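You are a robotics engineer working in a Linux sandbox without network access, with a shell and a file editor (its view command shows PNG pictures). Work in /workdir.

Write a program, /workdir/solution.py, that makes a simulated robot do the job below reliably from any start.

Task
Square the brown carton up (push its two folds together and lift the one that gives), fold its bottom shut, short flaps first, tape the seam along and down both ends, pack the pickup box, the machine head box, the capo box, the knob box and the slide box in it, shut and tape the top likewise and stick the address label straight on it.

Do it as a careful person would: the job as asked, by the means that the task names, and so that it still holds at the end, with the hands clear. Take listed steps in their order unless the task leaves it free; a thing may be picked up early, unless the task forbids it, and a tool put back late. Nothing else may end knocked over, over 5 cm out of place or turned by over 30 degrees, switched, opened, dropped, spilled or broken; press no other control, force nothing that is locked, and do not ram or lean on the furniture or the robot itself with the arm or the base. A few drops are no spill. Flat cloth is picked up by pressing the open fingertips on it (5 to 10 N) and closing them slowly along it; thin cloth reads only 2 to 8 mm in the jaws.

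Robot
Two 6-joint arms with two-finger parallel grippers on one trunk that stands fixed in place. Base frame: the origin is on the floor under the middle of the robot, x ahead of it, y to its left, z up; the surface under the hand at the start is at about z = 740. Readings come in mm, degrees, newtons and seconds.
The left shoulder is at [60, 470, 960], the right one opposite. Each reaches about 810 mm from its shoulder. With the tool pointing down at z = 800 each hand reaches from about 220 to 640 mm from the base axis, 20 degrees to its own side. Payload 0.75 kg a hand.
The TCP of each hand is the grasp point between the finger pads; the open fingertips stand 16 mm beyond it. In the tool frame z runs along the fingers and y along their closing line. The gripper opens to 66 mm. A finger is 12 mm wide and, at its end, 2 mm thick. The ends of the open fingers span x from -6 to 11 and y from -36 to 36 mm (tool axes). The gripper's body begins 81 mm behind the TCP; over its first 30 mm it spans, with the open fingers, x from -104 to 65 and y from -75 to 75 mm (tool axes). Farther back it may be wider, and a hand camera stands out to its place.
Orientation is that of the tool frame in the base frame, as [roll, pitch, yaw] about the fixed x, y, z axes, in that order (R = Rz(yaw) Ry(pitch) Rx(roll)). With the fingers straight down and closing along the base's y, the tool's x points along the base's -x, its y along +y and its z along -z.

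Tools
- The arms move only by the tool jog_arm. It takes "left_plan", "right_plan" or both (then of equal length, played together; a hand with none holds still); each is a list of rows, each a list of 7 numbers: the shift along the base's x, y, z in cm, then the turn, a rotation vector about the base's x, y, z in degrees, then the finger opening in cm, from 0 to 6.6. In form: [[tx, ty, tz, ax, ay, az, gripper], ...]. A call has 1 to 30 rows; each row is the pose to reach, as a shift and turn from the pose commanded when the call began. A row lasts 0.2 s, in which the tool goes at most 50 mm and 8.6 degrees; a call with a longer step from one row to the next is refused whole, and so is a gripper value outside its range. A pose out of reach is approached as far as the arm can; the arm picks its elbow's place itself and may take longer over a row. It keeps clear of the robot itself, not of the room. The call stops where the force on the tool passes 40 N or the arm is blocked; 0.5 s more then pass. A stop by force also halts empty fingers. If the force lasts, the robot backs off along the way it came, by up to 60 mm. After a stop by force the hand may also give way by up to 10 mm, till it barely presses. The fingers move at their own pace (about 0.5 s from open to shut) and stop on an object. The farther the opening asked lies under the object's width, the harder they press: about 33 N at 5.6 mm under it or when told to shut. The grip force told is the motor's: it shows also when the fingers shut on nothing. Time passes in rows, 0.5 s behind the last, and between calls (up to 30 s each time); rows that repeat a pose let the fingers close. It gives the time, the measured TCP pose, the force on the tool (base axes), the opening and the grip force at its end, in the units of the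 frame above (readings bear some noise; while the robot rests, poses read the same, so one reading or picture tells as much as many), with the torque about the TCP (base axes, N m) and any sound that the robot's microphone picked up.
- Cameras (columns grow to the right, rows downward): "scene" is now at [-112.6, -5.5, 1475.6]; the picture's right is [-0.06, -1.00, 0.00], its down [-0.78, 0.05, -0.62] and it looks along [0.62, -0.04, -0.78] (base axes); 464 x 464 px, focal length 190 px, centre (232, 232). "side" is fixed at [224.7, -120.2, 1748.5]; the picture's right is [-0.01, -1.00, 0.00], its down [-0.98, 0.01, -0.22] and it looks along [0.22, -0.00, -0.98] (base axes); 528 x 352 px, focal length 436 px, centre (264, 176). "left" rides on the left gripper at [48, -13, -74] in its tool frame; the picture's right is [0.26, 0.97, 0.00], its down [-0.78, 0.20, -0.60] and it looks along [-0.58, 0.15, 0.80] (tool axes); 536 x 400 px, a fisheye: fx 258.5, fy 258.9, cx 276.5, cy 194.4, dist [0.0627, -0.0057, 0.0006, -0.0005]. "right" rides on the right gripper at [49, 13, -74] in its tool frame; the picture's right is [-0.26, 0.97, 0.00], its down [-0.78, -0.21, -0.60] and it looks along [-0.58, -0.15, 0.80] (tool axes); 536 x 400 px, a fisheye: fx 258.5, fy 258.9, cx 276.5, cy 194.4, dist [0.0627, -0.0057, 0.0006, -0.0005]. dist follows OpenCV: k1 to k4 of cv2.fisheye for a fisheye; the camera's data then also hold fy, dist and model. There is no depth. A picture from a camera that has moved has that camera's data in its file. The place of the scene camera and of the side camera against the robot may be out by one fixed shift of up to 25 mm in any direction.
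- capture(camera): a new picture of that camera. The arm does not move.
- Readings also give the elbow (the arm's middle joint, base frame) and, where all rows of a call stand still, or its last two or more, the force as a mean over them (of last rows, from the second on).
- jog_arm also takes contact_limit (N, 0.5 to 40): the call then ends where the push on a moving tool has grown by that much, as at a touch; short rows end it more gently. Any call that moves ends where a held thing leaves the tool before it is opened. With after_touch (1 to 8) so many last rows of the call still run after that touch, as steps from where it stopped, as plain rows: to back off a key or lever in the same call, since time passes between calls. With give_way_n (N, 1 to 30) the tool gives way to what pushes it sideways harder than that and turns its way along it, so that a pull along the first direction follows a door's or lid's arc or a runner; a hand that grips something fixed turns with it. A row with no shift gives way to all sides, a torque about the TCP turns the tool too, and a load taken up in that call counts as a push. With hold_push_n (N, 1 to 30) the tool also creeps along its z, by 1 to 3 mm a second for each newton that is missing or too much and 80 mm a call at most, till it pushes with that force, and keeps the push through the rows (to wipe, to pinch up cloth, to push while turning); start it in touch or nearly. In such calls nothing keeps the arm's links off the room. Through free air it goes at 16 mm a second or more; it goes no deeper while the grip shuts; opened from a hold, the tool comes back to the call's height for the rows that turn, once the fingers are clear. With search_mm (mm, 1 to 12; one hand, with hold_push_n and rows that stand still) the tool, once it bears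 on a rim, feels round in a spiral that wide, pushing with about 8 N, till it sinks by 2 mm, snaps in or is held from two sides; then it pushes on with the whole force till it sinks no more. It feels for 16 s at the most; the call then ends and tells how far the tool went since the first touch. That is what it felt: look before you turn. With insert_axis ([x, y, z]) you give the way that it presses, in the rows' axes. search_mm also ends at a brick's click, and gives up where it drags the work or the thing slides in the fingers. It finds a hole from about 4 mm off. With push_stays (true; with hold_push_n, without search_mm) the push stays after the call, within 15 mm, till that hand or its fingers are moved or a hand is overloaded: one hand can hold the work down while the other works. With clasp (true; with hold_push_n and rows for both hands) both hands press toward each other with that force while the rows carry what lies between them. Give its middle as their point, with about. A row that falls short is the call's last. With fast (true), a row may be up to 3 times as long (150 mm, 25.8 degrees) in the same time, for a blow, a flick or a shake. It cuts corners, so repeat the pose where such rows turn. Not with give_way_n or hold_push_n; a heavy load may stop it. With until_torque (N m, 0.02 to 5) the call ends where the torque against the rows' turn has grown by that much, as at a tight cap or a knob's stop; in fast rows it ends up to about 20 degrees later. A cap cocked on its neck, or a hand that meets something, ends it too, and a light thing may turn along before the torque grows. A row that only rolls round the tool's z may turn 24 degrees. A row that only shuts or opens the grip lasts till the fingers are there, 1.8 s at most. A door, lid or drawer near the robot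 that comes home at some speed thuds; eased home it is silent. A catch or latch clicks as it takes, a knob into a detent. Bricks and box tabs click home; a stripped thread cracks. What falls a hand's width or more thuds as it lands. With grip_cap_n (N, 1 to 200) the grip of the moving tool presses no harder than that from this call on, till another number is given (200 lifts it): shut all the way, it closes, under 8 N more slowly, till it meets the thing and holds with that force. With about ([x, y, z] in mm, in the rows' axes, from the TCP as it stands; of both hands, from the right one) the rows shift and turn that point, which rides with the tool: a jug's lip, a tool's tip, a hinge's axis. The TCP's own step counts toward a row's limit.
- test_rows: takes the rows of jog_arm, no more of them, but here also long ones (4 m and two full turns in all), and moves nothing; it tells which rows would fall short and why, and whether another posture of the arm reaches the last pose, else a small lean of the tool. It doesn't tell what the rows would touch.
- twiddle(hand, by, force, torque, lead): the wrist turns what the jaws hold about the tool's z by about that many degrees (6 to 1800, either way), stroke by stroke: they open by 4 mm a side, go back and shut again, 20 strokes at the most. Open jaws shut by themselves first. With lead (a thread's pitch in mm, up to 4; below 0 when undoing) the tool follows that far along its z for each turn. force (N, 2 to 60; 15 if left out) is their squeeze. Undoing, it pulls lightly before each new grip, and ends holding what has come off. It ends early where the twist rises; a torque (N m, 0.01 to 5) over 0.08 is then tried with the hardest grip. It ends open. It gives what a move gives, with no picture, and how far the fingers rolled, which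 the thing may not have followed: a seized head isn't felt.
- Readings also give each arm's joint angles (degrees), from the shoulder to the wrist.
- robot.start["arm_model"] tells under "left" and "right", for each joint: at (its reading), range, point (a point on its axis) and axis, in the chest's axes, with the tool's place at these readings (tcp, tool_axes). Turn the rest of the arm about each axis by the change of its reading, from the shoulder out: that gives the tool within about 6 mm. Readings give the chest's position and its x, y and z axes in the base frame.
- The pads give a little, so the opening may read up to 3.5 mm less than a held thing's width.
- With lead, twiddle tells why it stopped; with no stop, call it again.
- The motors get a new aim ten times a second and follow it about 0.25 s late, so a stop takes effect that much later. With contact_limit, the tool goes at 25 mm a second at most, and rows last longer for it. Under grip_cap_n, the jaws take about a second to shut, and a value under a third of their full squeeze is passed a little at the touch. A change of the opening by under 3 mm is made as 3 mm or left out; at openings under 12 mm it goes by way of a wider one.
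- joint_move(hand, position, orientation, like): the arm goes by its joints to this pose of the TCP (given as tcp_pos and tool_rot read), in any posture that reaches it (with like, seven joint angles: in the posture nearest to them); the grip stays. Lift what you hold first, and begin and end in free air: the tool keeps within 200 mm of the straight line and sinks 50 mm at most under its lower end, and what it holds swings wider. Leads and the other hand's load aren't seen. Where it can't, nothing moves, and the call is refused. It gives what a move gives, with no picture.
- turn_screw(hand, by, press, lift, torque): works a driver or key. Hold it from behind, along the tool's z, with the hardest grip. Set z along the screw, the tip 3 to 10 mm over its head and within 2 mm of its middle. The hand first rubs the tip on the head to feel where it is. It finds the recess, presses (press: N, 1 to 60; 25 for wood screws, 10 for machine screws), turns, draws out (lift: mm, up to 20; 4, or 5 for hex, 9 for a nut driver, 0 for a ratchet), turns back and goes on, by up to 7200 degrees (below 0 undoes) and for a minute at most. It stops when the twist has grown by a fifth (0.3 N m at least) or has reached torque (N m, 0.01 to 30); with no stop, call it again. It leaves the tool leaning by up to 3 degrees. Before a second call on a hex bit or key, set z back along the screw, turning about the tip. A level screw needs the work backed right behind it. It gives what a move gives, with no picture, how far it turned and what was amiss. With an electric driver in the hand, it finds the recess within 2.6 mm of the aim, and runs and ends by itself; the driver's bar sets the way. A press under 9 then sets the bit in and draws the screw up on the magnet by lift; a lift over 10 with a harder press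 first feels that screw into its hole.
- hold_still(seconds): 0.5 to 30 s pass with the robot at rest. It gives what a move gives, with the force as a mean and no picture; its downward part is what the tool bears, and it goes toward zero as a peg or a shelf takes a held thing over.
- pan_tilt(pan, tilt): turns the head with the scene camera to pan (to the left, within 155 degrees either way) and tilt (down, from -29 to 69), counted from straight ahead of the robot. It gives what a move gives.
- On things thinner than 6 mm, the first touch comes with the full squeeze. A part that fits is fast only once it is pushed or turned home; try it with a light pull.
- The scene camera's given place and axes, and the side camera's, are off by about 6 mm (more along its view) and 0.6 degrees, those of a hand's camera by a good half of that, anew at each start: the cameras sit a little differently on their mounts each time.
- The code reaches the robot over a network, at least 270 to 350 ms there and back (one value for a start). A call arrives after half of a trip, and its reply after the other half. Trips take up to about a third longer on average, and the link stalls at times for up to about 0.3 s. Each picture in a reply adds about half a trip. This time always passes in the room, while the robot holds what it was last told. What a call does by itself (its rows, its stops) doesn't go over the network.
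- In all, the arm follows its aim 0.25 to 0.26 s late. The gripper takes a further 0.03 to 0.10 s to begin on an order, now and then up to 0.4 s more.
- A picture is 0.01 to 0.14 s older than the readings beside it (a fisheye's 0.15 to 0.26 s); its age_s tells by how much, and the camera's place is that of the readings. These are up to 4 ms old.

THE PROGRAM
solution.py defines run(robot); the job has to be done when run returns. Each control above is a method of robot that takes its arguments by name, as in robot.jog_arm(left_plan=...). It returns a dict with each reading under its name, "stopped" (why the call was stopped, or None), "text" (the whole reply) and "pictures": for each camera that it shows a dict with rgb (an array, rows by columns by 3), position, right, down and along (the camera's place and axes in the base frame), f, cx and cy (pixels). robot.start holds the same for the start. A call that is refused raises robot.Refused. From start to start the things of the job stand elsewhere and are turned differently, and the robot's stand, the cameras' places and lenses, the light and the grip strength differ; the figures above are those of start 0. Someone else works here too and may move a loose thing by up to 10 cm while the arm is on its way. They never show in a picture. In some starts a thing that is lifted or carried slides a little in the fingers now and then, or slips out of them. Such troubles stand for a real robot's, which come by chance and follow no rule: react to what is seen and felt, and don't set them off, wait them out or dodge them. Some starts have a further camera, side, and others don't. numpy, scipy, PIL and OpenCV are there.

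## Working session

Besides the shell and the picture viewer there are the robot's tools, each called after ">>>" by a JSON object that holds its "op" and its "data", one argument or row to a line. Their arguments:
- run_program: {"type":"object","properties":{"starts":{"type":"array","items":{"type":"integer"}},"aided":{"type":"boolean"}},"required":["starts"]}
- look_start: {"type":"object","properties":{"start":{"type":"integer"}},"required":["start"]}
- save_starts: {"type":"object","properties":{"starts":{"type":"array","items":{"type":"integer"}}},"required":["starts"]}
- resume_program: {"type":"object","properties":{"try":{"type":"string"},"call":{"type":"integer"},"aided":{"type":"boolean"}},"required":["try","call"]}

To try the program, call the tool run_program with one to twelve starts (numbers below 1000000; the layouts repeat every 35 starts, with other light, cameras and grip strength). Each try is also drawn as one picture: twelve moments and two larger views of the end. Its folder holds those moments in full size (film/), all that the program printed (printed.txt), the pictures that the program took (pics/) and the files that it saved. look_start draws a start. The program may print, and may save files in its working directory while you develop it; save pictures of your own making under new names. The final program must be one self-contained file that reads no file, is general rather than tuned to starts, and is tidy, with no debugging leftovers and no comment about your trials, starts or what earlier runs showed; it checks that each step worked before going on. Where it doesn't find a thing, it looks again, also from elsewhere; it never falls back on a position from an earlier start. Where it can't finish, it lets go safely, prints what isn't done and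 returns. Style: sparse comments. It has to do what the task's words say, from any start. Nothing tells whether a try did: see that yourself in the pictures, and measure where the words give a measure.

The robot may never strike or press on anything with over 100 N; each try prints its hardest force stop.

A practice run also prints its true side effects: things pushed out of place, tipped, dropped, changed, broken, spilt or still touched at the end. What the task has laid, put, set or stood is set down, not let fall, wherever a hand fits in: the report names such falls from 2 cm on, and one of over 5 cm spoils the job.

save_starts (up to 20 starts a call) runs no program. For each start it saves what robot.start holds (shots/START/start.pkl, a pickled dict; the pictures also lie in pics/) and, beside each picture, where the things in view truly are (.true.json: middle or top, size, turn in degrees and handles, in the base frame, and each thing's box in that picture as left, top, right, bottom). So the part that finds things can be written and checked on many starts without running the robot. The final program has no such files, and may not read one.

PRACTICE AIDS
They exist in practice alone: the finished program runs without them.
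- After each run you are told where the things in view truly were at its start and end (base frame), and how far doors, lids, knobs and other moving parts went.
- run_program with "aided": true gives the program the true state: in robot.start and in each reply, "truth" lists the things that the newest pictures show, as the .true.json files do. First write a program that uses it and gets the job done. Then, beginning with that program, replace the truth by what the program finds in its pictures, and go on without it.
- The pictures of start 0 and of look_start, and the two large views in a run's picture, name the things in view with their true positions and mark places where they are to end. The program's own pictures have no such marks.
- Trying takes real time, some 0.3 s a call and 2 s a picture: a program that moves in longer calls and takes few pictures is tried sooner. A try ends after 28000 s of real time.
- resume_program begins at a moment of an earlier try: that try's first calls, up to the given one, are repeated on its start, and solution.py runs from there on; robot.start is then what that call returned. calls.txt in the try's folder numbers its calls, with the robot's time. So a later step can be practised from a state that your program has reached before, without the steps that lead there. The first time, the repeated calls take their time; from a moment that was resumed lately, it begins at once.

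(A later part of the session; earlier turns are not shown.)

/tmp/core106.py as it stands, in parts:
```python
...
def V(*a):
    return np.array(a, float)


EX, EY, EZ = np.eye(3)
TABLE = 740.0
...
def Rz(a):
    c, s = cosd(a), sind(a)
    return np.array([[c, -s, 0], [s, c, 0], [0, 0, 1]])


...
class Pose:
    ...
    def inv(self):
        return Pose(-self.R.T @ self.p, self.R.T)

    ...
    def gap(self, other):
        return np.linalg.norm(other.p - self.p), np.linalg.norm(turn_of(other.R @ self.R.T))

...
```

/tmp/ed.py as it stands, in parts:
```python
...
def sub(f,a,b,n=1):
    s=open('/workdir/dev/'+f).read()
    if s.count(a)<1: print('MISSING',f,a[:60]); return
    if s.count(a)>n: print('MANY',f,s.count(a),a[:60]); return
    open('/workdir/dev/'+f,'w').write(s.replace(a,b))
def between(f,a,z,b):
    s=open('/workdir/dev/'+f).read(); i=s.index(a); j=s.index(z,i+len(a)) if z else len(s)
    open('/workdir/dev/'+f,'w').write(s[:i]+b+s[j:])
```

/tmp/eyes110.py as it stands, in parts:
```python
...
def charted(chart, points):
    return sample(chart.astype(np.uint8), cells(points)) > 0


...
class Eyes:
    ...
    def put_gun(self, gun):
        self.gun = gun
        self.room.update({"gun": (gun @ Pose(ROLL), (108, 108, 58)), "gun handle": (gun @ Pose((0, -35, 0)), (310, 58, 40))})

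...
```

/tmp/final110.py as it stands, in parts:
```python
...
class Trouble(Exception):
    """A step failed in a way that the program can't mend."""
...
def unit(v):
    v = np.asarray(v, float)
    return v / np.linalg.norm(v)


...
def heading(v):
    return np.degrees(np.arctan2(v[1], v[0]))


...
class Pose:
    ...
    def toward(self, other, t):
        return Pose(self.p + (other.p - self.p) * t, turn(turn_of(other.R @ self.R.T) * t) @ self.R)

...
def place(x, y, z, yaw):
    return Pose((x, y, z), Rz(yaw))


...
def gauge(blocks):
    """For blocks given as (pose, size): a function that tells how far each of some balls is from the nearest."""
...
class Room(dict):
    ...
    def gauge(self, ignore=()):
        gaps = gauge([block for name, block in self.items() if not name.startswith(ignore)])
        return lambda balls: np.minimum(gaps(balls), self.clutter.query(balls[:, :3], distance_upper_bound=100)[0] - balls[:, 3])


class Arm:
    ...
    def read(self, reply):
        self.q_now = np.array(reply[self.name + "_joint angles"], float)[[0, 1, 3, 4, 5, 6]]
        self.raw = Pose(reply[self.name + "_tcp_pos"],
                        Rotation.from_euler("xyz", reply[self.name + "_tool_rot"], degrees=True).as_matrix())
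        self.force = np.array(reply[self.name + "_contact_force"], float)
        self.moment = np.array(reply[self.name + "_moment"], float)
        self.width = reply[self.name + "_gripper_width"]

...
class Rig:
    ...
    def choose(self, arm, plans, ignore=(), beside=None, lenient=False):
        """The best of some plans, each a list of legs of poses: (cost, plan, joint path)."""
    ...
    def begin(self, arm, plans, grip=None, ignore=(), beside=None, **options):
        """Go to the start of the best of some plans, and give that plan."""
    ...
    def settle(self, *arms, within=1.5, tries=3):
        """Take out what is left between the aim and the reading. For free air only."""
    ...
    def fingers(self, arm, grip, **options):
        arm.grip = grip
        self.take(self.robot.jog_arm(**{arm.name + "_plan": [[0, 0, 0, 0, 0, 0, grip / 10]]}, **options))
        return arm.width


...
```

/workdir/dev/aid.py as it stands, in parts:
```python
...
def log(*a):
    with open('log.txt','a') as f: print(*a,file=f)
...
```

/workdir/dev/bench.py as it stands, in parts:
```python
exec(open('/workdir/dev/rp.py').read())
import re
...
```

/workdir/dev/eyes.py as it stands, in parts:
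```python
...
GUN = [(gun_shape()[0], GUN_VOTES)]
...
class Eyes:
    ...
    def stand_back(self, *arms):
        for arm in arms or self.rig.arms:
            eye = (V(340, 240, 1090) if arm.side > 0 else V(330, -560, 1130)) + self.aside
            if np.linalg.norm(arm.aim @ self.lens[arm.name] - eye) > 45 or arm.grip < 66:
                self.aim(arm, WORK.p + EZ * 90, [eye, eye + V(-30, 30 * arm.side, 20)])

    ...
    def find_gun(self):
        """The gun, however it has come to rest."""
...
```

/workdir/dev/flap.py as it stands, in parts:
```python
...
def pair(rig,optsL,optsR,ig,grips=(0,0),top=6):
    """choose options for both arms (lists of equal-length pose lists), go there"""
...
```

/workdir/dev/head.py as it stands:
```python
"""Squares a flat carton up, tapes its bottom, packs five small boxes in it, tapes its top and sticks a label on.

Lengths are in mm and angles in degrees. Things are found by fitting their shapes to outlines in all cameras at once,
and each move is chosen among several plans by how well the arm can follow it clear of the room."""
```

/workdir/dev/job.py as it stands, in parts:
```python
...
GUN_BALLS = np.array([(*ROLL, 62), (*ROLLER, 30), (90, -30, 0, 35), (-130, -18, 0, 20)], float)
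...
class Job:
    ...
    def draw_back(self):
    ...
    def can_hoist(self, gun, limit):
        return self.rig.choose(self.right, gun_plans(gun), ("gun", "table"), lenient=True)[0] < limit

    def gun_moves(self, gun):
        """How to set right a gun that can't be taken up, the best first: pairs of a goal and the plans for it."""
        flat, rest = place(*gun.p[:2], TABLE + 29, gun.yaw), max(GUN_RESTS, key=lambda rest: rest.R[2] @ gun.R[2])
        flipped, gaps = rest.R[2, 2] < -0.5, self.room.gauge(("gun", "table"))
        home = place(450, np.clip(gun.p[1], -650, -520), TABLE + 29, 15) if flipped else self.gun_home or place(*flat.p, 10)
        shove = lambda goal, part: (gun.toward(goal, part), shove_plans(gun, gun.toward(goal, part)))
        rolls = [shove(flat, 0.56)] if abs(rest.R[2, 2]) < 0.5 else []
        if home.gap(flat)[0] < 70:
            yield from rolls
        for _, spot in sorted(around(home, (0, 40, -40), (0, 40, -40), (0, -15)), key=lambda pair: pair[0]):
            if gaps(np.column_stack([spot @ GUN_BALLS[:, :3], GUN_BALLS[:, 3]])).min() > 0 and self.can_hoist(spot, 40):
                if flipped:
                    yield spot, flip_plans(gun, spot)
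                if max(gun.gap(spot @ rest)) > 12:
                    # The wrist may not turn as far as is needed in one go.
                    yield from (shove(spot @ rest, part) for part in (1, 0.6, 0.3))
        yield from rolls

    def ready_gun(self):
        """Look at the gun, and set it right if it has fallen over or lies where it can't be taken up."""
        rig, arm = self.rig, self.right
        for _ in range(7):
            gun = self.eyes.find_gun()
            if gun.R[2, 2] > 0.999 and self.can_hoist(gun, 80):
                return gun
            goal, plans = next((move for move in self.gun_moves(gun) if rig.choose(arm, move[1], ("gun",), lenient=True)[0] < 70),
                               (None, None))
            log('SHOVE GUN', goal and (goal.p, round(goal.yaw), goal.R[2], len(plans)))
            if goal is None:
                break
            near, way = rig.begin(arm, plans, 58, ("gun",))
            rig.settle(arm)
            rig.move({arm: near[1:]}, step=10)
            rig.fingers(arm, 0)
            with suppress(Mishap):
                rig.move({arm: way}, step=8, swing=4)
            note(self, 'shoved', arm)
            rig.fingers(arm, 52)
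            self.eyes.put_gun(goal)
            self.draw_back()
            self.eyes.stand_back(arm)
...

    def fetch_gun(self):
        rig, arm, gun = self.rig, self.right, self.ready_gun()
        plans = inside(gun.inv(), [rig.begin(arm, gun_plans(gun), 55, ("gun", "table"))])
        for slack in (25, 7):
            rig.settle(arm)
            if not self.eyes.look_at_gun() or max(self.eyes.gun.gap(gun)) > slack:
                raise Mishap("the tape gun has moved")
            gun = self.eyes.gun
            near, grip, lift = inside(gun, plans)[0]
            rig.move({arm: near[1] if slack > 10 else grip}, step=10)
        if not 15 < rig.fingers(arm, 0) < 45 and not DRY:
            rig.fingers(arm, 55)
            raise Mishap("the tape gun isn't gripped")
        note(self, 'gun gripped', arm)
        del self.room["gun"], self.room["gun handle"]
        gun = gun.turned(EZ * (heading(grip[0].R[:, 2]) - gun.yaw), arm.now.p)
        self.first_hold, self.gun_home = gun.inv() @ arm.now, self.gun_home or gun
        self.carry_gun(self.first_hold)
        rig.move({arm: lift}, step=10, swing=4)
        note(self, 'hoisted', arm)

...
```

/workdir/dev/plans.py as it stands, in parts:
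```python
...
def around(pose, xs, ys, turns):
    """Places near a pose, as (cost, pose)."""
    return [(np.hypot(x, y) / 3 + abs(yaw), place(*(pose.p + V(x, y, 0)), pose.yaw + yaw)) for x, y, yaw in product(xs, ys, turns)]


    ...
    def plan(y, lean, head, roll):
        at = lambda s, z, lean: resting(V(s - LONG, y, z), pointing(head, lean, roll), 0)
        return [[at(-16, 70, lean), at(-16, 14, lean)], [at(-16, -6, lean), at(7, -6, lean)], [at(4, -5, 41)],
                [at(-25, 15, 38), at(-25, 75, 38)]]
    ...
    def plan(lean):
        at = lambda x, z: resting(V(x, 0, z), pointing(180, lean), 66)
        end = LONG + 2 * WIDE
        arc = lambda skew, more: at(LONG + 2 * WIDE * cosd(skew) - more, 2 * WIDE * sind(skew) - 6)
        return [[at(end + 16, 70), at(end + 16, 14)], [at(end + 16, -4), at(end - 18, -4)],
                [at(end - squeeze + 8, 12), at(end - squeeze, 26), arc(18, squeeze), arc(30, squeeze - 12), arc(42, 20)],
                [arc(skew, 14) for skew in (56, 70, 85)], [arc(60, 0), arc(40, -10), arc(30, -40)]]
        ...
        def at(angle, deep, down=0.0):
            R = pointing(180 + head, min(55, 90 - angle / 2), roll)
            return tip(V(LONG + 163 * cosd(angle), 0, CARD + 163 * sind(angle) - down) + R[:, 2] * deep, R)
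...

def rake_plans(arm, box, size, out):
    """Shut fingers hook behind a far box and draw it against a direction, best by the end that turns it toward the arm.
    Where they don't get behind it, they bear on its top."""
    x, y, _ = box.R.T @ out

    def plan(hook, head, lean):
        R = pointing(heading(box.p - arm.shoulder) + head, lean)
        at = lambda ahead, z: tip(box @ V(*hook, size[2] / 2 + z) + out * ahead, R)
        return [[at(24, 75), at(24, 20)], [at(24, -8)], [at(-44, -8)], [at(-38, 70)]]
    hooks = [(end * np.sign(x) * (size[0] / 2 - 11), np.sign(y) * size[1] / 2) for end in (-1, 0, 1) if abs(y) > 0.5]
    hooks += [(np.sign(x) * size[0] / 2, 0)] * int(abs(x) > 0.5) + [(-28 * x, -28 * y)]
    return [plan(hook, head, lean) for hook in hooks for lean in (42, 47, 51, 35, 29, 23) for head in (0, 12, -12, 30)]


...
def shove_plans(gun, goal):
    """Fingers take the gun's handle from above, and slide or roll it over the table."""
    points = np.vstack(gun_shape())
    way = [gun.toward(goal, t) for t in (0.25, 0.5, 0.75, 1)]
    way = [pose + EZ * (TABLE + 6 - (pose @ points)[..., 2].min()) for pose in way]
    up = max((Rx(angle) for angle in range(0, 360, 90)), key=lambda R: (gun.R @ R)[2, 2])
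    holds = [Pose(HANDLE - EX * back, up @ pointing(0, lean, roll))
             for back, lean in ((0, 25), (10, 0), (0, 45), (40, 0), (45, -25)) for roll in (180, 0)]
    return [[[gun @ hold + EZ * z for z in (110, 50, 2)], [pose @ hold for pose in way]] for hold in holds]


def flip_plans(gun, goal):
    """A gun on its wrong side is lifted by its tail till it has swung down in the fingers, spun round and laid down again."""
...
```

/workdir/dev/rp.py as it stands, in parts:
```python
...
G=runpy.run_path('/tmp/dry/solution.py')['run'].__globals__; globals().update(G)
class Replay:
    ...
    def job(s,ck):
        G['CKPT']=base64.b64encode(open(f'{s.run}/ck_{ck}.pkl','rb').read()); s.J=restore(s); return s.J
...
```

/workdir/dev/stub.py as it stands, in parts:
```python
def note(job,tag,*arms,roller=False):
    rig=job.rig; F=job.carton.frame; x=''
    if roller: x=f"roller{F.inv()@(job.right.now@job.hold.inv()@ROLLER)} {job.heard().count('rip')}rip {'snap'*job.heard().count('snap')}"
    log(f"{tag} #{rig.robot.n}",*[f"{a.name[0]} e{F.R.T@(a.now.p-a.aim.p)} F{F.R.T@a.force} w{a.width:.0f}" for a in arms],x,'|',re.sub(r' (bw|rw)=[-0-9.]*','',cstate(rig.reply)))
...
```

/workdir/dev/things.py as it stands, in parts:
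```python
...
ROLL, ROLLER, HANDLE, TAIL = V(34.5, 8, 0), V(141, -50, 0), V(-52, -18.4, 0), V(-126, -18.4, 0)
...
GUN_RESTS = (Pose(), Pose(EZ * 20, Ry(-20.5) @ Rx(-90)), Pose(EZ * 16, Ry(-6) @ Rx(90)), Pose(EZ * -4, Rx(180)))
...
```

View /workdir/v/a.png

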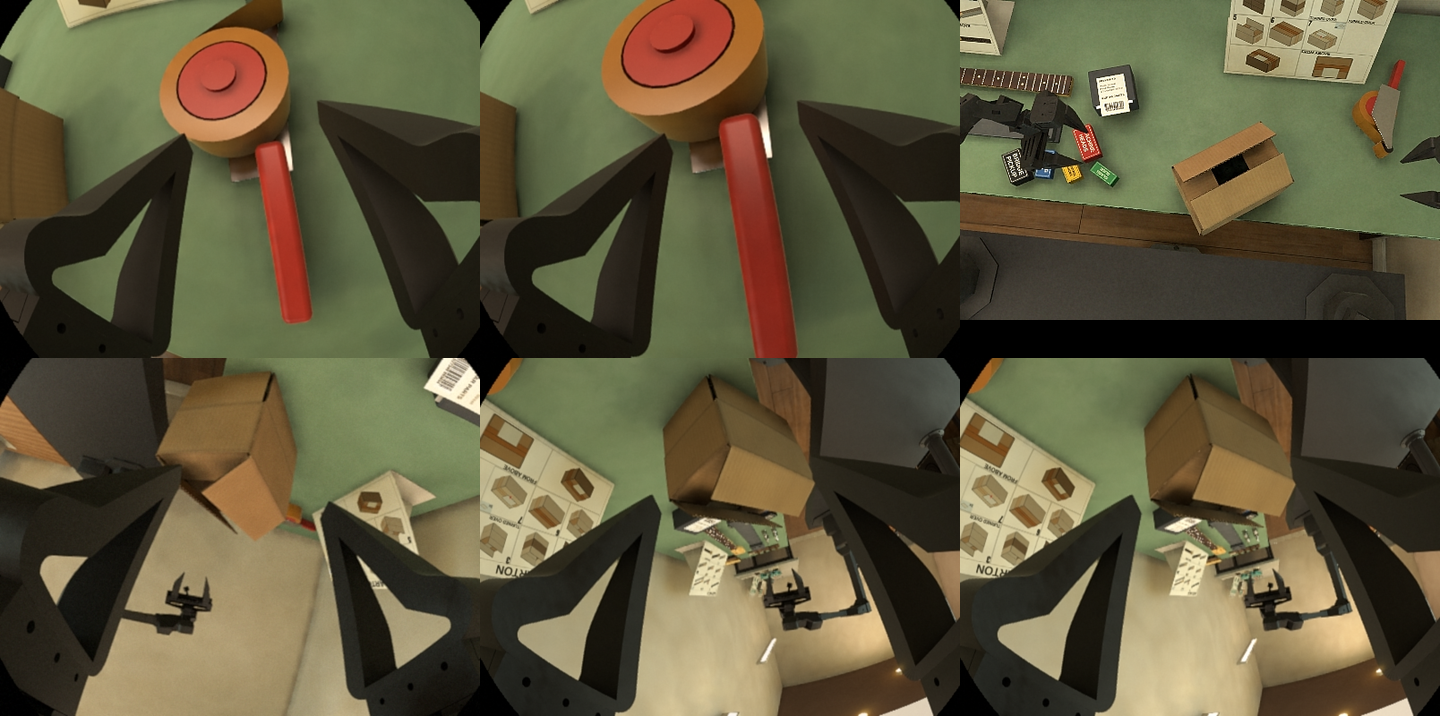

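```bash
cd /workdir; for f in runs/*/log.txt; do grep -A14 "held thing left" $f | grep -A1 "rests" | grep "see gun" | head -1 | sed "s|^|$(basename $(dirname $f)) |"; done | cut -c1-150 | head -40; echo; grep -l "held thing left" runs/11[01]*/printed.txt; sed -n 186,546p dev/core.py
```

```text
105_start28   see gun #373 183/86 [ 495.5 -590.1  769. ] 13 [0. 0. 1.]
106_start14   see gun #964 218/28 [ 544.8 -602.5  769. ] 59 err[8.8 4.5 0. ] 0.5 [0. 0. 1.]
106_start17   see gun #983 227/36 [ 502.1 -718.3  769. ] 20 err[6.1 3.7 0. ] -0.1 [0. 0. 1.]
107_start2   see gun #967 236/45 [ 449.7 -553.   769. ] 51 err[ 1.7 -2.   0. ] -0.1 [0. 0. 1.]
107_start36   see gun #1018 171/107 [ 416.4 -523.8  767.3] 61 err[1.4 3.2 0.3] 0.1 [ 0.1 -0.  -1. ]
109_start2   see gun #110 243/100 [ 477.8 -556.7  765.1] 45 err[ 2.8 -2.7 -1.9] 0.5 [ 0.1  0.  -1. ]
111_start109   see gun #975 120/29 [ 355.  -660.2  763.3] 132 err[-2.  -1.2 -3.7] -0.9 [ 0.1  0.  -1. ]
111_start112   see gun #381 187/63 [ 501. -694.  769.] -5 [0. 0. 1.]
111_start116   see gun #420 171/69 [ 645.9 -583.1  769.1] 161 [ 0.1  0.  -1. ]
111_start118   see gun #381 198/71 [ 492.8 -644.5  769. ] 2 [0. 0. 1.]

runs/110_start102/printed.txt
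runs/110_start105/printed.txt
runs/110_start111/printed.txt
runs/111_start105/printed.txt
runs/111_start109/printed.txt
runs/111_start111/printed.txt
runs/111_start112/printed.txt
runs/111_start114/printed.txt
runs/111_start115/printed.txt
runs/111_start116/printed.txt
runs/111_start117/printed.txt
runs/111_start118/printed.txt
class Room(dict):
    """What the arms must keep off: named blocks, and points that fill all else that stands on the table."""

    def __init__(self):
        super().__init__(table=(Pose((500, 0, TABLE - 100)), (1400, 3000, 200)),
                         stand=(Pose((-130, 0, 730)), (600, 1400, 200)), mast=(Pose((-130, 0, 1200)), (120, 120, 800)))
        self.clutter = cKDTree(np.zeros((1, 3)))

    def gauge(self, ignore=()):
        gaps = gauge([block for name, block in self.items() if not name.startswith(ignore)])
        return lambda balls: np.minimum(gaps(balls), self.clutter.query(balls[:, :3], distance_upper_bound=100)[0] - balls[:, 3])


class Arm:
    def __init__(self, name, start):
        self.name = name
        self.side = 1.0 if name == "left" else -1.0
        self.shoulder = V(60, 470 * self.side, 960)
        self.offset, self.shift = np.zeros(6), np.zeros(3)
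        self.way, self.trim = np.zeros(6), np.zeros(6)
        self.astray = False
        self.bear()
        self.read(start)
        self.grip = 0.0 if start[name + '_grip_force'] > 5 else min(self.width, 66.0)
        self.q = self.q_now
        self.sent = self.fk(self.q + self.lead(self.q, self.way))

    def read(self, reply):
        self.q_now = np.array(reply[self.name + "_joint angles"], float)[[0, 1, 3, 4, 5, 6]]
        self.raw = Pose(reply[self.name + "_tcp_pos"],
                        Rotation.from_euler("xyz", reply[self.name + "_tool_rot"], degrees=True).as_matrix())
        self.force = np.array(reply[self.name + "_contact_force"], float)
        self.moment = np.array(reply[self.name + "_moment"], float)
        self.width = reply[self.name + "_gripper_width"]

    def bear(self, load=0.0, cargo=np.zeros((0, 4))):
        """What the hand carries: its mass in kg, and its shape as balls in the tool's frame."""
        self.load, self.cargo = load, cargo

    @property
    def now(self):
        return self.true(self.q_now) @ self.fk(self.q_now).inv() @ self.raw

    @property
    def aim(self):
        return self.true(self.q)

    def true(self, q):
        return self.fk(q + self.offset) + self.shift

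    def chain(self, q):
        s = -self.side
        A = Rz(s * q[0])
        elbow = self.shoulder + A @ Ry(q[1] + CRANK) @ EZ * UPPER
        B = A @ Ry(q[1] + q[2] - 90)
        wrist = elbow + B[:, 0] * FORE
        C = B @ Rx(s * q[3])
        D = C @ Ry(q[4]) @ Rx(s * q[5])
        spin = np.array([s * EZ, A[:, 1], A[:, 1], s * B[:, 0], C[:, 1], s * D[:, 0]])
        return Pose(wrist + D[:, 0] * HAND, D @ Ry(90)), elbow, wrist, spin

    def fk(self, q):
        return self.chain(q)[0]

    def balls(self, q):
        """The arm as balls: rows of x, y, z, radius."""
        tool, elbow, wrist, _ = self.chain(q + self.offset)
        t, hand = np.arange(1, 7)[:, None] / 6, np.vstack([HAND_BALLS, self.cargo])
        points = np.vstack([self.shoulder + (elbow - self.shoulder) * t, elbow + (wrist - elbow) * t,
                            tool @ hand[:, :3]])
        return np.column_stack([points + self.shift, np.r_[[48] * 6, [40] * 6, hand[:, 3]]])

    def elbow_room(self, balls):
        """How far the hand keeps off the arm's own foot and upper arm."""
        out = np.linalg.norm(balls[10:, :2] - self.shoulder[:2], axis=1) + np.maximum(balls[10:, 2] - 1020, 0) / 2
        return min((out - balls[10:, 3]).min() - 108, clearance(balls[12:], balls[:4]) + 20)

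    def postures(self, pose):
        raw = pose - self.shift
        s = -self.side
        d = raw.p - raw.R[:, 2] * HAND - self.shoulder
        r, D = np.hypot(d[0], d[1]), np.linalg.norm(d)
        if D > UPPER + FORE - 1 or r < 60:
            return []
        a = np.degrees(np.arctan2(r, d[2]) - np.arccos((UPPER ** 2 + D * D - FORE ** 2) / (2 * UPPER * D)))
        f = np.degrees(np.arctan2(UPPER * cosd(a) - d[2], r - UPPER * sind(a)))
        M = (Rz(heading(d)) @ Ry(f)).T @ raw.R @ Ry(-90)
        found = []
        for k in (1, -1):
            q = V(s * heading(d), a - CRANK, f + 90 - a + CRANK,
                  s * np.degrees(np.arctan2(k * M[1, 0], -k * M[2, 0])),
                  k * np.degrees(np.arccos(np.clip(M[0, 0], -1, 1))),
                  s * np.degrees(np.arctan2(k * M[0, 1], k * M[0, 2]))) - self.offset
            if np.all(q >= Q_LOW) and np.all(q <= Q_HIGH):
                found.append(q)
        return found

    def ik(self, pose, near):
        return min(self.postures(pose), key=lambda q: np.abs(q - near).max(), default=None)

    def lead(self, q, way):
        """What to add to the joint angles so that the soft, sticky joints come to rest at q."""
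        tool, elbow, wrist, spin = self.chain(q)
        pivots = np.array([self.shoulder, self.shoulder, elbow, wrist, wrist, wrist])
        lever = lambda p: np.cross(spin, p - pivots)[:, 2] / 1000
        moment = (1 + self.load) * lever(tool.p) + 3.65 * lever(wrist) - 0.038 * np.cross(spin, tool.R[:, 0])[:, 2]
        moment[1] += 1.56 * lever(elbow)[1]
        sag = -moment * SAG
        return self.trim - sag + way * (STICTION + 0.56 * np.abs(sag))

    def follow(self, poses, start=None):
        """Joint angles along poses, or None where the arm can't follow them in one posture."""
        q, path = self.q if start is None else start, []
        for pose in poses:
            nxt = self.ik(pose, q)
            if nxt is None or np.abs(nxt - q).max() > 45:
                return None
            path.append(nxt)
            q = nxt
        return path


class Rig:
    def __init__(self, robot):
        self.robot = robot
        self.left, self.right = Arm("left", robot.start), Arm("right", robot.start)
        self.arms = (self.left, self.right)
        self.reply = robot.start
        self.room, self.sounds = Room(), []
        self.dice = np.random.default_rng(0)

    def other(self, arm):
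        return self.right if arm is self.left else self.left

    def take(self, reply):
        self.reply = reply
        self.sounds += [line for line in reply["text"].split("\n") if "heard" in line]
        for arm in self.arms:
            arm.read(reply)
        return reply

    def resync(self, arm):
        """After a stop, what the motors are told is known only roughly."""
        arm.q, arm.astray = arm.q_now, True
        arm.sent = arm.fk(arm.q + arm.lead(arm.q, arm.way))

    def by_joints(self, arm, q):
        """A short move in joint space, which also makes the command known again after a stop."""
        arm.trim, way = np.zeros(6), np.clip(arm.way + (q - arm.q) / 0.15, -1, 1)
        pose = arm.fk(q + arm.lead(q, way))
        try:
            self.take(self.robot.joint_move(
                hand=arm.name, position=pose.p.tolist(), like=np.insert(q, 2, 0).tolist(),
                orientation=Rotation.from_matrix(pose.R).as_euler("xyz", degrees=True).tolist()))
        except self.robot.Refused:
            log('JOINT MOVE refused')
            return False
        arm.q, arm.way, arm.sent, arm.astray = q, way, pose, False
        return True

    def play(self, tracks, **options):
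        """Run joint tracks {arm: [(q, grip)]} of one length. Tells why they stopped, if they did."""
        last, steps = {arm: (arm.q, arm.way, arm.sent, arm.grip) for arm in tracks}, []
        for goals in zip(*tracks.values()):
            step = {}
            for arm, (q, grip) in zip(tracks, goals):
                way = np.clip(last[arm][1] + (q - last[arm][0]) / 0.15, -1, 1)
                step[arm] = (q, way, arm.fk(q + arm.lead(q, way)), grip)
            parts = int(max(max(np.divide(last[arm][2].gap(step[arm][2]), (48, 8.3))) for arm in tracks)) + 1
            steps += [{arm: (q, way, last[arm][2].toward(pose, (i + 1) / parts), grip)
                       for arm, (q, way, pose, grip) in step.items()} for i in range(parts)]
            last = step
        for first in range(0, len(steps), 30):
            batch = steps[first:first + 30]
            plans = {arm.name + "_plan": [[*((pose.p - arm.sent.p) / 10).tolist(),
                                           *turn_of(pose.R @ arm.sent.R.T).tolist(), float(grip) / 10]
                                          for _, _, pose, grip in (step[arm] for step in batch)] for arm in tracks}
            reply = self.take(self.robot.jog_arm(**plans, **options))
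            stop = reply["stopped"]
            for arm in tracks:
                arm.q, arm.way, arm.sent, arm.grip = batch[-1][arm]
                if arm.name + " hand out of reach" in reply["text"]:
                    # One row that falls a little short does no harm.
                    arm.astray = True
                    if not re.search(arm.name + r" hand out of reach.*: row \d+ \(.*short by \d\.", reply["text"]):
                        stop = stop or "out of reach"
            if stop:
                for arm in self.arms if "force" in stop or "blocked" in stop else tracks:
                    self.resync(arm)
                log('STOP', stop, [l for l in reply['text'].split('\n') if 'reach' in l])
                row = re.search(r"row (\d+).*left the tool", stop)
                if row and not any(arm.load for arm in tracks):
                    rest = steps[first + int(row.group(1)):] or steps[-1:]
                    return self.play({arm: [(step[arm][0], step[arm][3]) for step in rest] for arm in tracks}, **options)
                return stop
        return None

    def move(self, ways, step=25.0, swing=6.0, **options):
        """Straight moves through way points: {arm: [pose or (pose, grip)]}, the lists of one length."""
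        ways = {arm: way if isinstance(way, list) else [way] for arm, way in ways.items()}
        at = {arm: (arm.aim, arm.grip) for arm in ways}
        poses, grips = {arm: [] for arm in ways}, {arm: [] for arm in ways}
        for k in range(len(next(iter(ways.values())))):
            goal = {arm: way[k] if isinstance(way[k], tuple) else (way[k], at[arm][1]) for arm, way in ways.items()}
            count = max(1, *(int(np.ceil(max(np.divide(at[arm][0].gap(goal[arm][0]), (step, swing))) - 1e-6))
                             for arm in ways))
            for arm in ways:
                poses[arm] += [at[arm][0].toward(goal[arm][0], (i + 1) / count) for i in range(count)]
                grips[arm] += [goal[arm][1]] * count
            at = goal
        tracks = {}
        for arm in ways:
            path = arm.follow(poses[arm])
            if path is None:
                raise Mishap(f"the {arm.name} arm can't reach {np.round(poses[arm][-1].p)}")
            tracks[arm] = list(zip(path, grips[arm]))
        stop = self.play(tracks, **options)
        if stop:
            raise Mishap(stop)

    def rate(self, arm, poses, ignore=(), beside=None, lenient=False):
        """The best way for an arm along poses: (cost, joint path). The cost is infinite where there is none."""
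        poses, gap, best = dense(poses), self.room.gauge(ignore), (np.inf, None)
        for first in arm.postures(poses[0]):
            path = arm.follow(poses, first)
            if path is None:
                continue
            Q = np.array(path)
            shapes = [arm.balls(q) for q in path[::2] + path[-1:]]
            balls = np.vstack(shapes)
            free = min(gap(balls).min(), np.inf if beside is None else clearance(balls, beside) + 10,
                       *map(arm.elbow_room, shapes))
            slack = min((Q - Q_LOW).min(), (Q_HIGH - Q).min())
            jerk = np.abs(np.diff(Q, axis=0)).max(initial=0)
            if free > (-12 if lenient else -4) and slack > (1.5 if lenient else 4) and jerk < (32 if lenient else 25):
                cost = (max(0, 20 - free, 26 - 3 * free) + max(0, 15 - slack, 51 - 10 * slack) + max(0, jerk - 10)
                        + max(0, 20 - np.abs(Q[:, 4]).min()) / 2 + np.abs(first - arm.q).max() / 60)
                best = min(best, (cost, path), key=lambda b: b[0])
        return best

    def route(self, arm, goal, ignore=()):
        """Joint way points to a posture, clear of the room and the other arm."""
        gap, other = self.room.gauge(ignore), self.other(arm)
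        beside = np.vstack([other.balls(other.q), finger_balls(other.aim, other.width)])

        def free(q):
            balls = arm.balls(q)
            return min(gap(balls).min(), clearance(np.vstack([balls, finger_balls(arm.true(q), arm.width)]), beside),
                       arm.elbow_room(balls))

        def legs(a, b):
            # The rolls can't be steered while the wrist is nearly straight.
            if a[4] * b[4] > 0 and (abs(a[3] - b[3]) < 6 or min(abs(a[4]), abs(b[4])) > 18):
                return [[b]]
            bent = lambda q, like: np.r_[q[:4], np.copysign(max(q[4] * np.sign(like[4]), 22), like[4]), q[5]]
            return [[bent(a, like), bent(b, like), b] for like in (a, b)]

        ends = [(q, free(q)) for q in (arm.q, goal)]

        def passable(a, b):
            for t in np.linspace(0, 1, int(np.abs((b - a) * V(1, 1, 1, 0.5, 0.5, 0.3)).max() / 2.5) + 2)[1:]:
                q = a + (b - a) * t
                need = min(20, *(room - 3 + np.abs(q - end).max() / 2 for end, room in ends))
                if np.any(q < np.minimum(Q_LOW, arm.q)) or np.any(q > np.maximum(Q_HIGH, arm.q)) or free(q) < need:
                    return False
            return True

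        def through(stops):
            way = [arm.q]
            for stop in stops:
                leg = next((leg for leg in legs(way[-1], stop) if all(map(passable, way[-1:] + leg, leg))), None)
                if leg is None:
                    return None
                way += leg
            return way[1:]

        raised = lambda q, by: q - V(0, by, 0, 0, 0, 0)
        tries = [[goal]] + [[raised(arm.q, a), raised(goal, b), goal]
                            for a, b in ((12, 12), (0, 25), (25, 0), (25, 25), (40, 40))]
        for k in range(300):
            if k >= len(tries):
                jolt = lambda: self.dice.normal(0, 1, 6) * V(20, 15, 20, 25, 30, 30)
                tries.append([raised(arm.q, 25) + jolt(), raised(goal, 25) + jolt(), goal])
            way = through(tries[k])
            if way:
                return way
        raise Mishap(f"the {arm.name} arm finds no free way")

    def pass_through(self, arm, way, grip, **options):
        """Go by joint way points. Tells why the arm stopped, if it did."""
        track, at, arm.trim = [], arm.q, np.zeros(6)
        for q in way:
            if q[4] * at[4] < 0:
                stop, track = track and self.play({arm: track}, **options), []
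                if stop:
                    return stop
                if self.by_joints(arm, q):
                    at = q
            probe = [arm.fk(at + (q - at) * t) for t in np.linspace(0, 1, 13)]
            steps = np.array([a.gap(b) for a, b in zip(probe, probe[1:])]).max(0) * 12
            count = int(np.ceil(max(steps[0] / 32, steps[1] / 6.5, np.abs(q - at).max() / 9) - 1e-3))
            track += [(at + (q - at) * (i + 1) / count, grip) for i in range(count)]
            at = q
        return self.play({arm: track or [(at, grip)]}, **options) if track or grip != arm.grip else None

    def travel(self, arm, goal, grip=None, ignore=(), **options):
        grip = arm.grip if grip is None else grip
        for _ in range(3):
            stop = self.pass_through(arm, self.route(arm, goal, ignore), grip, **options)
            if np.abs(arm.q_now - goal).max() < 12 and not stop:
                if arm.astray or arm.now.gap(arm.aim)[0] > 10:
                    log('RESYNC', arm.name, arm.astray, arm.now.p - arm.aim.p)
                    self.by_joints(arm, goal)
                return
            log('TRAVEL MISS', arm.name, stop, arm.q_now, goal)
            if stop and "left the tool" in stop:
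                raise Mishap(stop)
            if np.abs(arm.q_now - arm.q).max() > 12:
                self.resync(arm)
        raise Mishap(f"the {arm.name} arm doesn't get where it is sent")

    def choose(self, arm, plans, ignore=(), beside=None, lenient=False):
        """The best of some plans, each a list of legs of poses: (cost, plan, joint path)."""
        best = (np.inf, None, None)
        for k, plan in enumerate(plans):
            cost, path = self.rate(arm, sum(plan, []), ignore, beside, lenient)
            if cost + 0.1 * k < best[0]:
                best = (cost + 0.1 * k, plan, path)
            if best[0] < 2.5 + 0.1 * k:
                break
        return best

    def begin(self, arm, plans, grip=None, ignore=(), beside=None, **options):
        """Go to the start of the best of some plans, and give that plan."""
        other = self.other(arm)
        beside = other.balls(other.q) if beside is None else beside
        _, plan, path = self.choose(arm, plans, ignore, beside, lenient=True)
        log('begin', __import__('sys')._getframe(1).f_code.co_name, arm.name, round(_, 1), plan and [i for i, p in enumerate(plans) if p is plan], len(plans), path and path[0])
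        if plan is None:
            log('WHY', explain(self, arm, plans, ignore, beside))
            raise Awkward(f"the {arm.name} arm can't work at {np.round(plans[0][-1][-1].p)}")
        self.travel(arm, path[0], grip, **options)
        return plan

    def settle(self, *arms, within=1.5, tries=3):
        """Take out what is left between the aim and the reading. For free air only."""
        for _ in range(tries):
            off = [arm for arm in arms if arm.now.gap(arm.aim)[0] > within or arm.now.gap(arm.aim)[1] > 1.0]
            if not off:
                return
            for arm in off:
                miss = arm.q - arm.q_now
                miss[np.abs(miss) < 0.07] = 0
                arm.trim = np.clip(arm.trim + 0.8 * miss, -4, 4)
                arm.way = np.where(miss == 0, arm.way, np.sign(miss))
            self.play({arm: [(arm.q, arm.grip)] for arm in off})

    def fingers(self, arm, grip, **options):
        arm.grip = grip
        self.take(self.robot.jog_arm(**{arm.name + "_plan": [[0, 0, 0, 0, 0, 0, grip / 10]]}, **options))
        return arm.width
```

```bash
cd /workdir; cat dev/mk.sh; sed -n '/def put_gun/,/def find_gun/p' dev/eyes.py; sed -n '/def hunt/,/def look_at_box(/p' dev/eyes.py; sed -n '/def stand_back/,/def survey/p' dev/eyes.py; sed -n 140,186p dev/core.py; sed -n 1,12p dev/core.py; grep -n "^Q_LOW\|^Q_HIGH\|HAND =\|HAND,\|^UPPER\|HAND_BALLS" dev/core.py dev/head.py
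```

```text
#!/bin/bash
# mk.sh [-c ckpt.pkl,ckpt.pkl] [-l last | -l +count] files...
cd /workdir/dev; CK=None; LAST=99
if [ "$1" = "-c" ]; then CK="["; for f in ${2//,/ }; do CK="$CK'$(base64 -w0 /workdir/$f)',"; python3 -c "import pickle;print('$f: resume at call',pickle.load(open('/workdir/$f','rb')))"; done; CK="$CK]"; shift; shift; fi
if [ "$1" = "-l" ]; then LAST=$2; shift; shift; fi
(cat core.py aid.py; echo "CKPT=$CK; LAST='$LAST'"; cat things.py sight.py eyes.py plans.py job.py "$@") > ../solution.py; python3 -m py_compile ../solution.py; cp ../solution.py /tmp/dry/
    def put_gun(self, gun):
        self.gun = gun
        self.room.update({"gun": (gun @ Pose(ROLL), (108, 108, 58)), "gun handle": (gun @ Pose((0, -35, 0)), (310, 58, 40))})

    def search_gun(self, views, parts=GUN, rest=Pose()):
        roll, among = rest @ ROLL + EZ * 20, self.besides("feeder", *BOXES) & (GRID[..., 1] < 100)
        spots = peaks(tally(views, GUN_VOTES, TABLE + 29 + roll[2]), 110, self.top & among)[:2]
        match = best(locate(posed(rest, parts), [place(*spot[:2], TABLE + 29, yaw) @ Pose(-roll * V(1, 1, 0))], views)
                     for spot in spots for yaw in range(0, 360, 30))
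        return Match(match.thing and match.thing @ rest, match.met, match.missed)

    def look_at_gun(self, least=0.55):
        match = locate(GUN, [self.gun], self.see(*self.fixed, "right"))
        check('gun', match)
        if match.share > least and match.met > 15:
            self.put_gun(match.thing)
            return self.gun
        return None

    def find_gun(self):
    def hunt(self, target, arms):
        """Pictures of the place where a thing was, also from near by."""
        views = []
        self.stand_back()
        for arm in arms:
            eyes = [target + unit(arm.shoulder - target) * V(far, far, 0) + self.aside + EZ * 330 for far in (100, 180, 260, 340, 20)]
            with suppress(Mishap):
                self.aim(arm, target, eyes)
                views += self.see(arm.name)
            self.stand_back(arm)
        return views + self.see()

    def look_at_box(self, name, arm):
    def stand_back(self, *arms):
        for arm in arms or self.rig.arms:
            eye = (V(340, 240, 1090) if arm.side > 0 else V(330, -560, 1130)) + self.aside
            if np.linalg.norm(arm.aim @ self.lens[arm.name] - eye) > 45 or arm.grip < 66:
                self.aim(arm, WORK.p + EZ * 90, [eye, eye + V(-30, 30 * arm.side, 20)])

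    def lost(self, name):
        """The next look will be from elsewhere."""
        self.aside = Rz(self.rig.dice.uniform(0, 360)) @ V(70, 0, 0)
        return Mishap(f"the {name} isn't to be seen")

    # -- the survey

    def survey(self):
    ahead, low = unit(R[:, 2] * V(1, 1, 0)), corners[:, 2].min()
    return Pose(point - EZ * low - ahead * (corners[corners[:, 2] < low + 12] @ ahead).max(), R)


# ---------------------------------------------------------------- arms

UPPER, FORE, HAND, CRANK = 305.85, 300.0, 199.8, 11.23
Q_LOW, Q_HIGH = V(-173, -102, 26, -172, -102, -171), V(173, 71, 175, 172, 123, 171)
SAG = V(0, 0.567, 0.245, 2.19, 1.02, 3.0)
STICTION = V(0.19, 0.45, 0.32, 0.15, 0.26, 0.3)
HAND_BALLS = np.array([[0, 0, -160, 42], [0, 0, -120, 42], [0, 50, -96, 34], [0, -50, -96, 34], [-83, 0, -125, 34],
                       [-45, 0, -110, 26], [52, 0, -76, 22], [0, 0, -55, 34], [0, 0, -22, 18], [2, 0, 6, 10]], float)


def clearance(a, b):
    return (np.linalg.norm(a[:, None, :3] - b[None, :, :3], axis=2) - a[:, None, 3] - b[None, :, 3]).min()


def finger_balls(tool, opening):
    points = [(0, side * (opening / 2 + out), z) for side in (1, -1) for out, z in ((2, 10), (7, -8), (10, -28), (15, -52))]
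    return np.column_stack([tool @ np.array(points), [5, 9, 13, 17] * 2])


def dense(poses, step=25.0, swing=6.0):
    out = poses[:1]
    for a, b in zip(poses, poses[1:]):
        count = max(1, int(np.ceil(max(np.divide(a.gap(b), (step, swing))))))
        out += [a.toward(b, (i + 1) / count) for i in range(count)]
    return out


def dots(points):
    """Points as balls without size."""
    return np.column_stack([points, np.zeros(len(points))])


def gauge(blocks):
    """For blocks given as (pose, size): a function that tells how far each of some balls is from the nearest."""
    p, R, half = (np.array(a) for a in zip(*((pose.p, pose.R, np.divide(size, 2)) for pose, size in blocks)))

    def gaps(balls):
        d = np.abs((balls[None, :, :3] - p[:, None]) @ R) - half[:, None]
        return (np.linalg.norm(np.maximum(d, 0), axis=2) + np.minimum(d.max(2), 0)).min(0) - balls[:, 3]
    return gaps


class Room(dict):
import re
from contextlib import suppress
from copy import copy
from itertools import islice, product

import cv2
import numpy as np
from scipy import ndimage
from scipy.spatial import cKDTree
from scipy.spatial.transform import Rotation


dev/core.py:146:UPPER, FORE, HAND, CRANK = 305.85, 300.0, 199.8, 11.23
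dev/core.py:147:Q_LOW, Q_HIGH = V(-173, -102, 26, -172, -102, -171), V(173, 71, 175, 172, 123, 171)
dev/core.py:150:HAND_BALLS = np.array([[0, 0, -160, 42], [0, 0, -120, 42], [0, 50, -96, 34], [0, -50, -96, 34], [-83, 0, -125, 34],
dev/core.py:245:        return Pose(wrist + D[:, 0] * HAND, D @ Ry(90)), elbow, wrist, spin
dev/core.py:253:        t, hand = np.arange(1, 7)[:, None] / 6, np.vstack([HAND_BALLS, self.cargo])
```

```bash
cd /workdir; bash dev/mk.sh stub.py; cat > dev/gcov.py <<'E'
import sys,time
exec(open('/workdir/dev/rp.py').read())
G['log']=lambda *a:None
rng=np.random.default_rng(int(sys.argv[1])); N=int(sys.argv[2])
runs=['111_start116','111_start112','111_start118','111_start105','111_start113','111_start114']
def recover(J,gun,v=False):
    for k in range(10):
        J.eyes.put_gun(gun)
        if gun.R[2,2]>0.999 and J.can_hoist(gun,80): return k,gun
        got=J.gun_move(gun) if hasattr(J,'gun_move') else next(((m[0],) for m in J.gun_moves(gun) if J.rig.choose(J.right,m[1],("gun",),lenient=True)[0]<70),None)
        if got is None: return -1-k,gun
        g=got[0]; rest=max(GUN_RESTS,key=lambda r:r.R[2]@g.R[2])
        if v: print('    ->',g.p.round(),round(g.yaw),g.R[2].round(1),got[1].name if len(got)>1 else '')
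        gun=place(*g.p[:2],TABLE+29,(g@rest.inv()).yaw)@rest
    return -99,gun
res=[]
Js=[Replay(r).job(5) for r in runs]
for i in range(N):
    J=Js[i%len(Js)]; J.gun_home=J.eyes.gun if not hasattr(J,'h0') else J.h0; J.h0=J.gun_home
    gaps=J.room.gauge(("gun","table","stand"))
    while True:
        near=i%3>0
        p=V(480,-600)+rng.normal(0,90,2) if near else V(rng.uniform(300,660),rng.uniform(-480,60))
        r=rng.choice(4,p=[.42,.05,.05,.48]); gun=place(*p,TABLE+29,rng.uniform(-180,180))@GUN_RESTS[r]
        if gaps(np.column_stack([gun@GUN_BALLS[:,:3],GUN_BALLS[:,3]])).min()>-6 and charted(ndimage.binary_erosion(J.eyes.top,iterations=4),(gun@ROLL)[None,None]).all(): break
    t=time.time(); k,last=recover(J,gun); res.append((near,k))
    if k<0 or k>5: print(i,runs[i%len(runs)][-3:],'rest',r,gun.p[:2].round(),round(gun.yaw),'k',k,'last',last.p[:2].round(),round(last.yaw),last.R[2].round(1),f'{time.time()-t:.0f}s',flush=True)
for n in (True,False): print('near' if n else 'far',np.mean([k>=0 for a,k in res if a==n]).round(2),np.mean([k for a,k in res if a==n and k>=0]).round(1))
E
(timeout 560 python3 dev/gcov.py 1 45 > /tmp/g1.txt 2>&1 &) ; timeout 560 python3 dev/gcov.py 2 45 > /tmp/g2.txt 2>&1; sleep 20; cat /tmp/g1.txt /tmp/g2.txt | head -70
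```

```text
6 116 rest 3 [608. -15.] -10 k -1 last [608. -15.] -10 [ 0.  0. -1.] 10s
24 116 rest 3 [324.  41.] 161 k -1 last [324.  41.] 161 [ 0.  0. -1.] 12s
36 116 rest 3 [429.  30.] 173 k -1 last [429.  30.] 173 [ 0.  0. -1.] 11s
39 105 rest 0 [ 593. -228.] -77 k -1 last [ 593. -228.] -77 [0. 0. 1.] 7s
near 1.0 0.6
far 0.73 1.3
0 116 rest 0 [ 648. -111.] -113 k -1 last [ 648. -111.] -113 [0. 0. 1.] 7s
6 116 rest 3 [ 549. -297.] -102 k -1 last [ 549. -297.] -102 [ 0.  0. -1.] 10s
9 105 rest 3 [ 362. -382.] -139 k -1 last [ 362. -382.] -139 [ 0.  0. -1.] 11s
18 116 rest 3 [ 585. -261.] 38 k -1 last [ 585. -261.] 38 [ 0.  0. -1.] 12s
21 105 rest 3 [324. -32.] -175 k -1 last [324. -32.] -175 [ 0.  0. -1.] 12s
24 116 rest 1 [ 621. -349.] -52 k -1 last [ 621. -349.] -52 [ 0.4 -0.9  0. ] 8s
29 114 rest 3 [ 672. -514.] 156 k -1 last [ 672. -514.] 156 [ 0.  0. -1.] 10s
36 116 rest 0 [ 467. -352.] -136 k -1 last [ 467. -352.] -136 [0. 0. 1.] 9s
42 116 rest 3 [590.  42.] 6 k -1 last [590.  42.] 6 [ 0.  0. -1.] 10s
near 0.97 1.0
far 0.47 0.6
```

```bash
cd /workdir; cp dev/job.py /tmp/job111.py; cp dev/plans.py /tmp/plans111.py; cp dev/eyes.py /tmp/eyes111.py; cat /tmp/ed.py; cat > /tmp/e1.py <<'E'
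exec(open('/tmp/ed.py').read())
between('job.py','    def gun_moves(self, gun):','    def fetch_gun(self):','''    def gun_moves(self, gun):
        """How to set right a gun that can't be taken up, the best first: pairs of a goal and the plans for it."""
        flat, rest = place(*gun.p[:2], TABLE + 29, gun.yaw), max(GUN_RESTS, key=lambda rest: rest.R[2] @ gun.R[2])
        flipped, gaps = rest.R[2, 2] < -0.5, self.room.gauge(("gun", "table"))
        home = place(450, np.clip(gun.p[1], -650, -520), TABLE + 29, 15) if flipped else self.gun_home or place(*flat.p, 10)
        near = place(*flat.p, heading(flat.p - self.right.shoulder) + 15)
        shove = lambda goal, part: (gun.toward(goal, part), shove_plans(gun, gun.toward(goal, part)))
        rolls = [shove(flat, 0.56)] if abs(rest.R[2, 2]) < 0.5 else []
        if home.gap(flat)[0] < 70:
            yield from rolls
        for centre in (home, near):
            spots = (spot for _, spot in sorted(around(centre, (0, 40, -40), (0, 40, -40), (0, -15)), key=lambda pair: pair[0])
                     if gaps(np.column_stack([spot @ GUN_BALLS[:, :3], GUN_BALLS[:, 3]])).min() > 0 and self.can_hoist(spot, 40))
            for spot in islice(spots, 6):
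                if flipped:
                    yield spot, flip_plans(gun, spot)
                if max(gun.gap(spot @ rest)) > 12:
                    # The wrist may not turn as far as is needed in one go.
                    yield from (shove(spot @ rest, part) for part in (1, 0.6, 0.3))
            yield from rolls
        for swerve, length in product((0, 30, -30), (90, 45)):
            out = Rz(swerve) @ unit((gun.p - home.p) * V(1, 1, 0) + EX)
            yield gun - out * length, shove_plans(gun, gun - out * length)
            for arm in self.rig.arms:
                plans = rake_plans(arm, place(*gun @ ROLL, heading(out)), V(107, 107, 42), out, length)
                yield gun - out * length, [[plan[0], sum(plan[1:], [])] for plan in plans]

    def gun_move(self, gun):
        """The first of those moves that an arm can make: (goal, arm, plans)."""
        for (goal, plans), arm in ((move, arm) for move in self.gun_moves(gun) for arm in (self.right, self.left)):
            if self.rig.choose(arm, plans, ("gun",), lenient=True)[0] < 70:
                return goal, arm, plans
        return None

    def ready_gun(self):
        """Look at the gun, and set it right if it has fallen over or lies where it can't be taken up."""
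        rig = self.rig
        for _ in range(12):
            gun = self.eyes.find_gun()
            if gun.R[2, 2] > 0.999 and self.can_hoist(gun, 80):
                return gun
            move = self.gun_move(gun)
            if move is None:
                break
            goal, arm, plans = move
            log('SHOVE GUN', arm.name, goal.p, round(goal.yaw), goal.R[2], len(plans))
            near, way = rig.begin(arm, plans, 58, ("gun",))
            rig.settle(arm)
            rig.move({arm: near[1:]}, step=10)
            rig.fingers(arm, 0)
            with suppress(Mishap):
                rig.move({arm: way}, step=8, swing=4)
            note(self, 'shoved', arm)
            rig.fingers(arm, 52)
            self.eyes.put_gun(goal)
            self.draw_back()
            self.eyes.stand_back(arm)
        raise Trouble("the tape gun can't be set right")

''')
sub('plans.py','def rake_plans(arm, box, size, out):','def rake_plans(arm, box, size, out, length=44):')
sub('plans.py','[at(-44, -8)], [at(-38, 70)]]','[at(-length, -8)], [at(6 - length, 70)]]')
sub('plans.py','for back, lean in ((0, 25), (10, 0), (0, 45), (40, 0), (45, -25)) for roll in (180, 0)]','for back, lean in ((0, 25), (10, 0), (0, 45), (40, 0), (45, -25), (18, -25), (55, 25), (80, 45)) for roll in (180, 0)]')
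E
python3 /tmp/e1.py; bash dev/mk.sh stub.py; sed -i 's/range(10):/range(12):/; s/near=i%3>0/near=i%3>1/' dev/gcov.py; (timeout 570 python3 dev/gcov.py 1 45 > /tmp/g1.txt 2>&1 &) ; timeout 570 python3 dev/gcov.py 2 45 > /tmp/g2.txt 2>&1; sleep 5; cat /tmp/g1.txt /tmp/g2.txt | head -70
```

```text
import sys
def sub(f,a,b,n=1):
    s=open('/workdir/dev/'+f).read()
    if s.count(a)<1: print('MISSING',f,a[:60]); return
    if s.count(a)>n: print('MANY',f,s.count(a),a[:60]); return
    open('/workdir/dev/'+f,'w').write(s.replace(a,b))
def between(f,a,z,b):
    s=open('/workdir/dev/'+f).read(); i=s.index(a); j=s.index(z,i+len(a)) if z else len(s)
    open('/workdir/dev/'+f,'w').write(s[:i]+b+s[j:])
7 112 rest 3 [511. -27.] -49 k -2 last [ 500. -116.] -49 [ 0.  0. -1.] 12s
25 112 rest 3 [657. -88.] -162 k -1 last [657. -88.] -162 [ 0.  0. -1.] 8s
30 116 rest 3 [555. -89.] -82 k -1 last [555. -89.] -82 [ 0.  0. -1.] 9s
34 113 rest 0 [470.  -9.] -27 k -3 last [ 500. -141.] -27 [0. 0. 1.] 26s
42 116 rest 3 [610.  18.] 32 k -3 last [ 527. -132.] 32 [ 0.  0. -1.] 30s
near 1.0 1.0
far 0.83 1.4
10 113 rest 0 [627.  39.] -105 k -3 last [642. -46.] -105 [0. 0. 1.] 28s
18 116 rest 3 [584. -87.] -83 k -1 last [584. -87.] -83 [ 0.  0. -1.] 11s
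22 113 rest 0 [621.  36.] -125 k -2 last [614. -53.] -125 [0. 0. 1.] 21s
28 113 rest 0 [580. -28.] 125 k -3 last [ 579. -163.] 125 [0. 0. 1.] 25s
30 116 rest 0 [380.   3.] 160 k -2 last [401. -85.] 160 [0. 0. 1.] 14s
42 116 rest 3 [598. -35.] -21 k -2 last [585. -78.] -21 [ 0.  0. -1.] 32s
near 1.0 0.8
far 0.8 1.6
```

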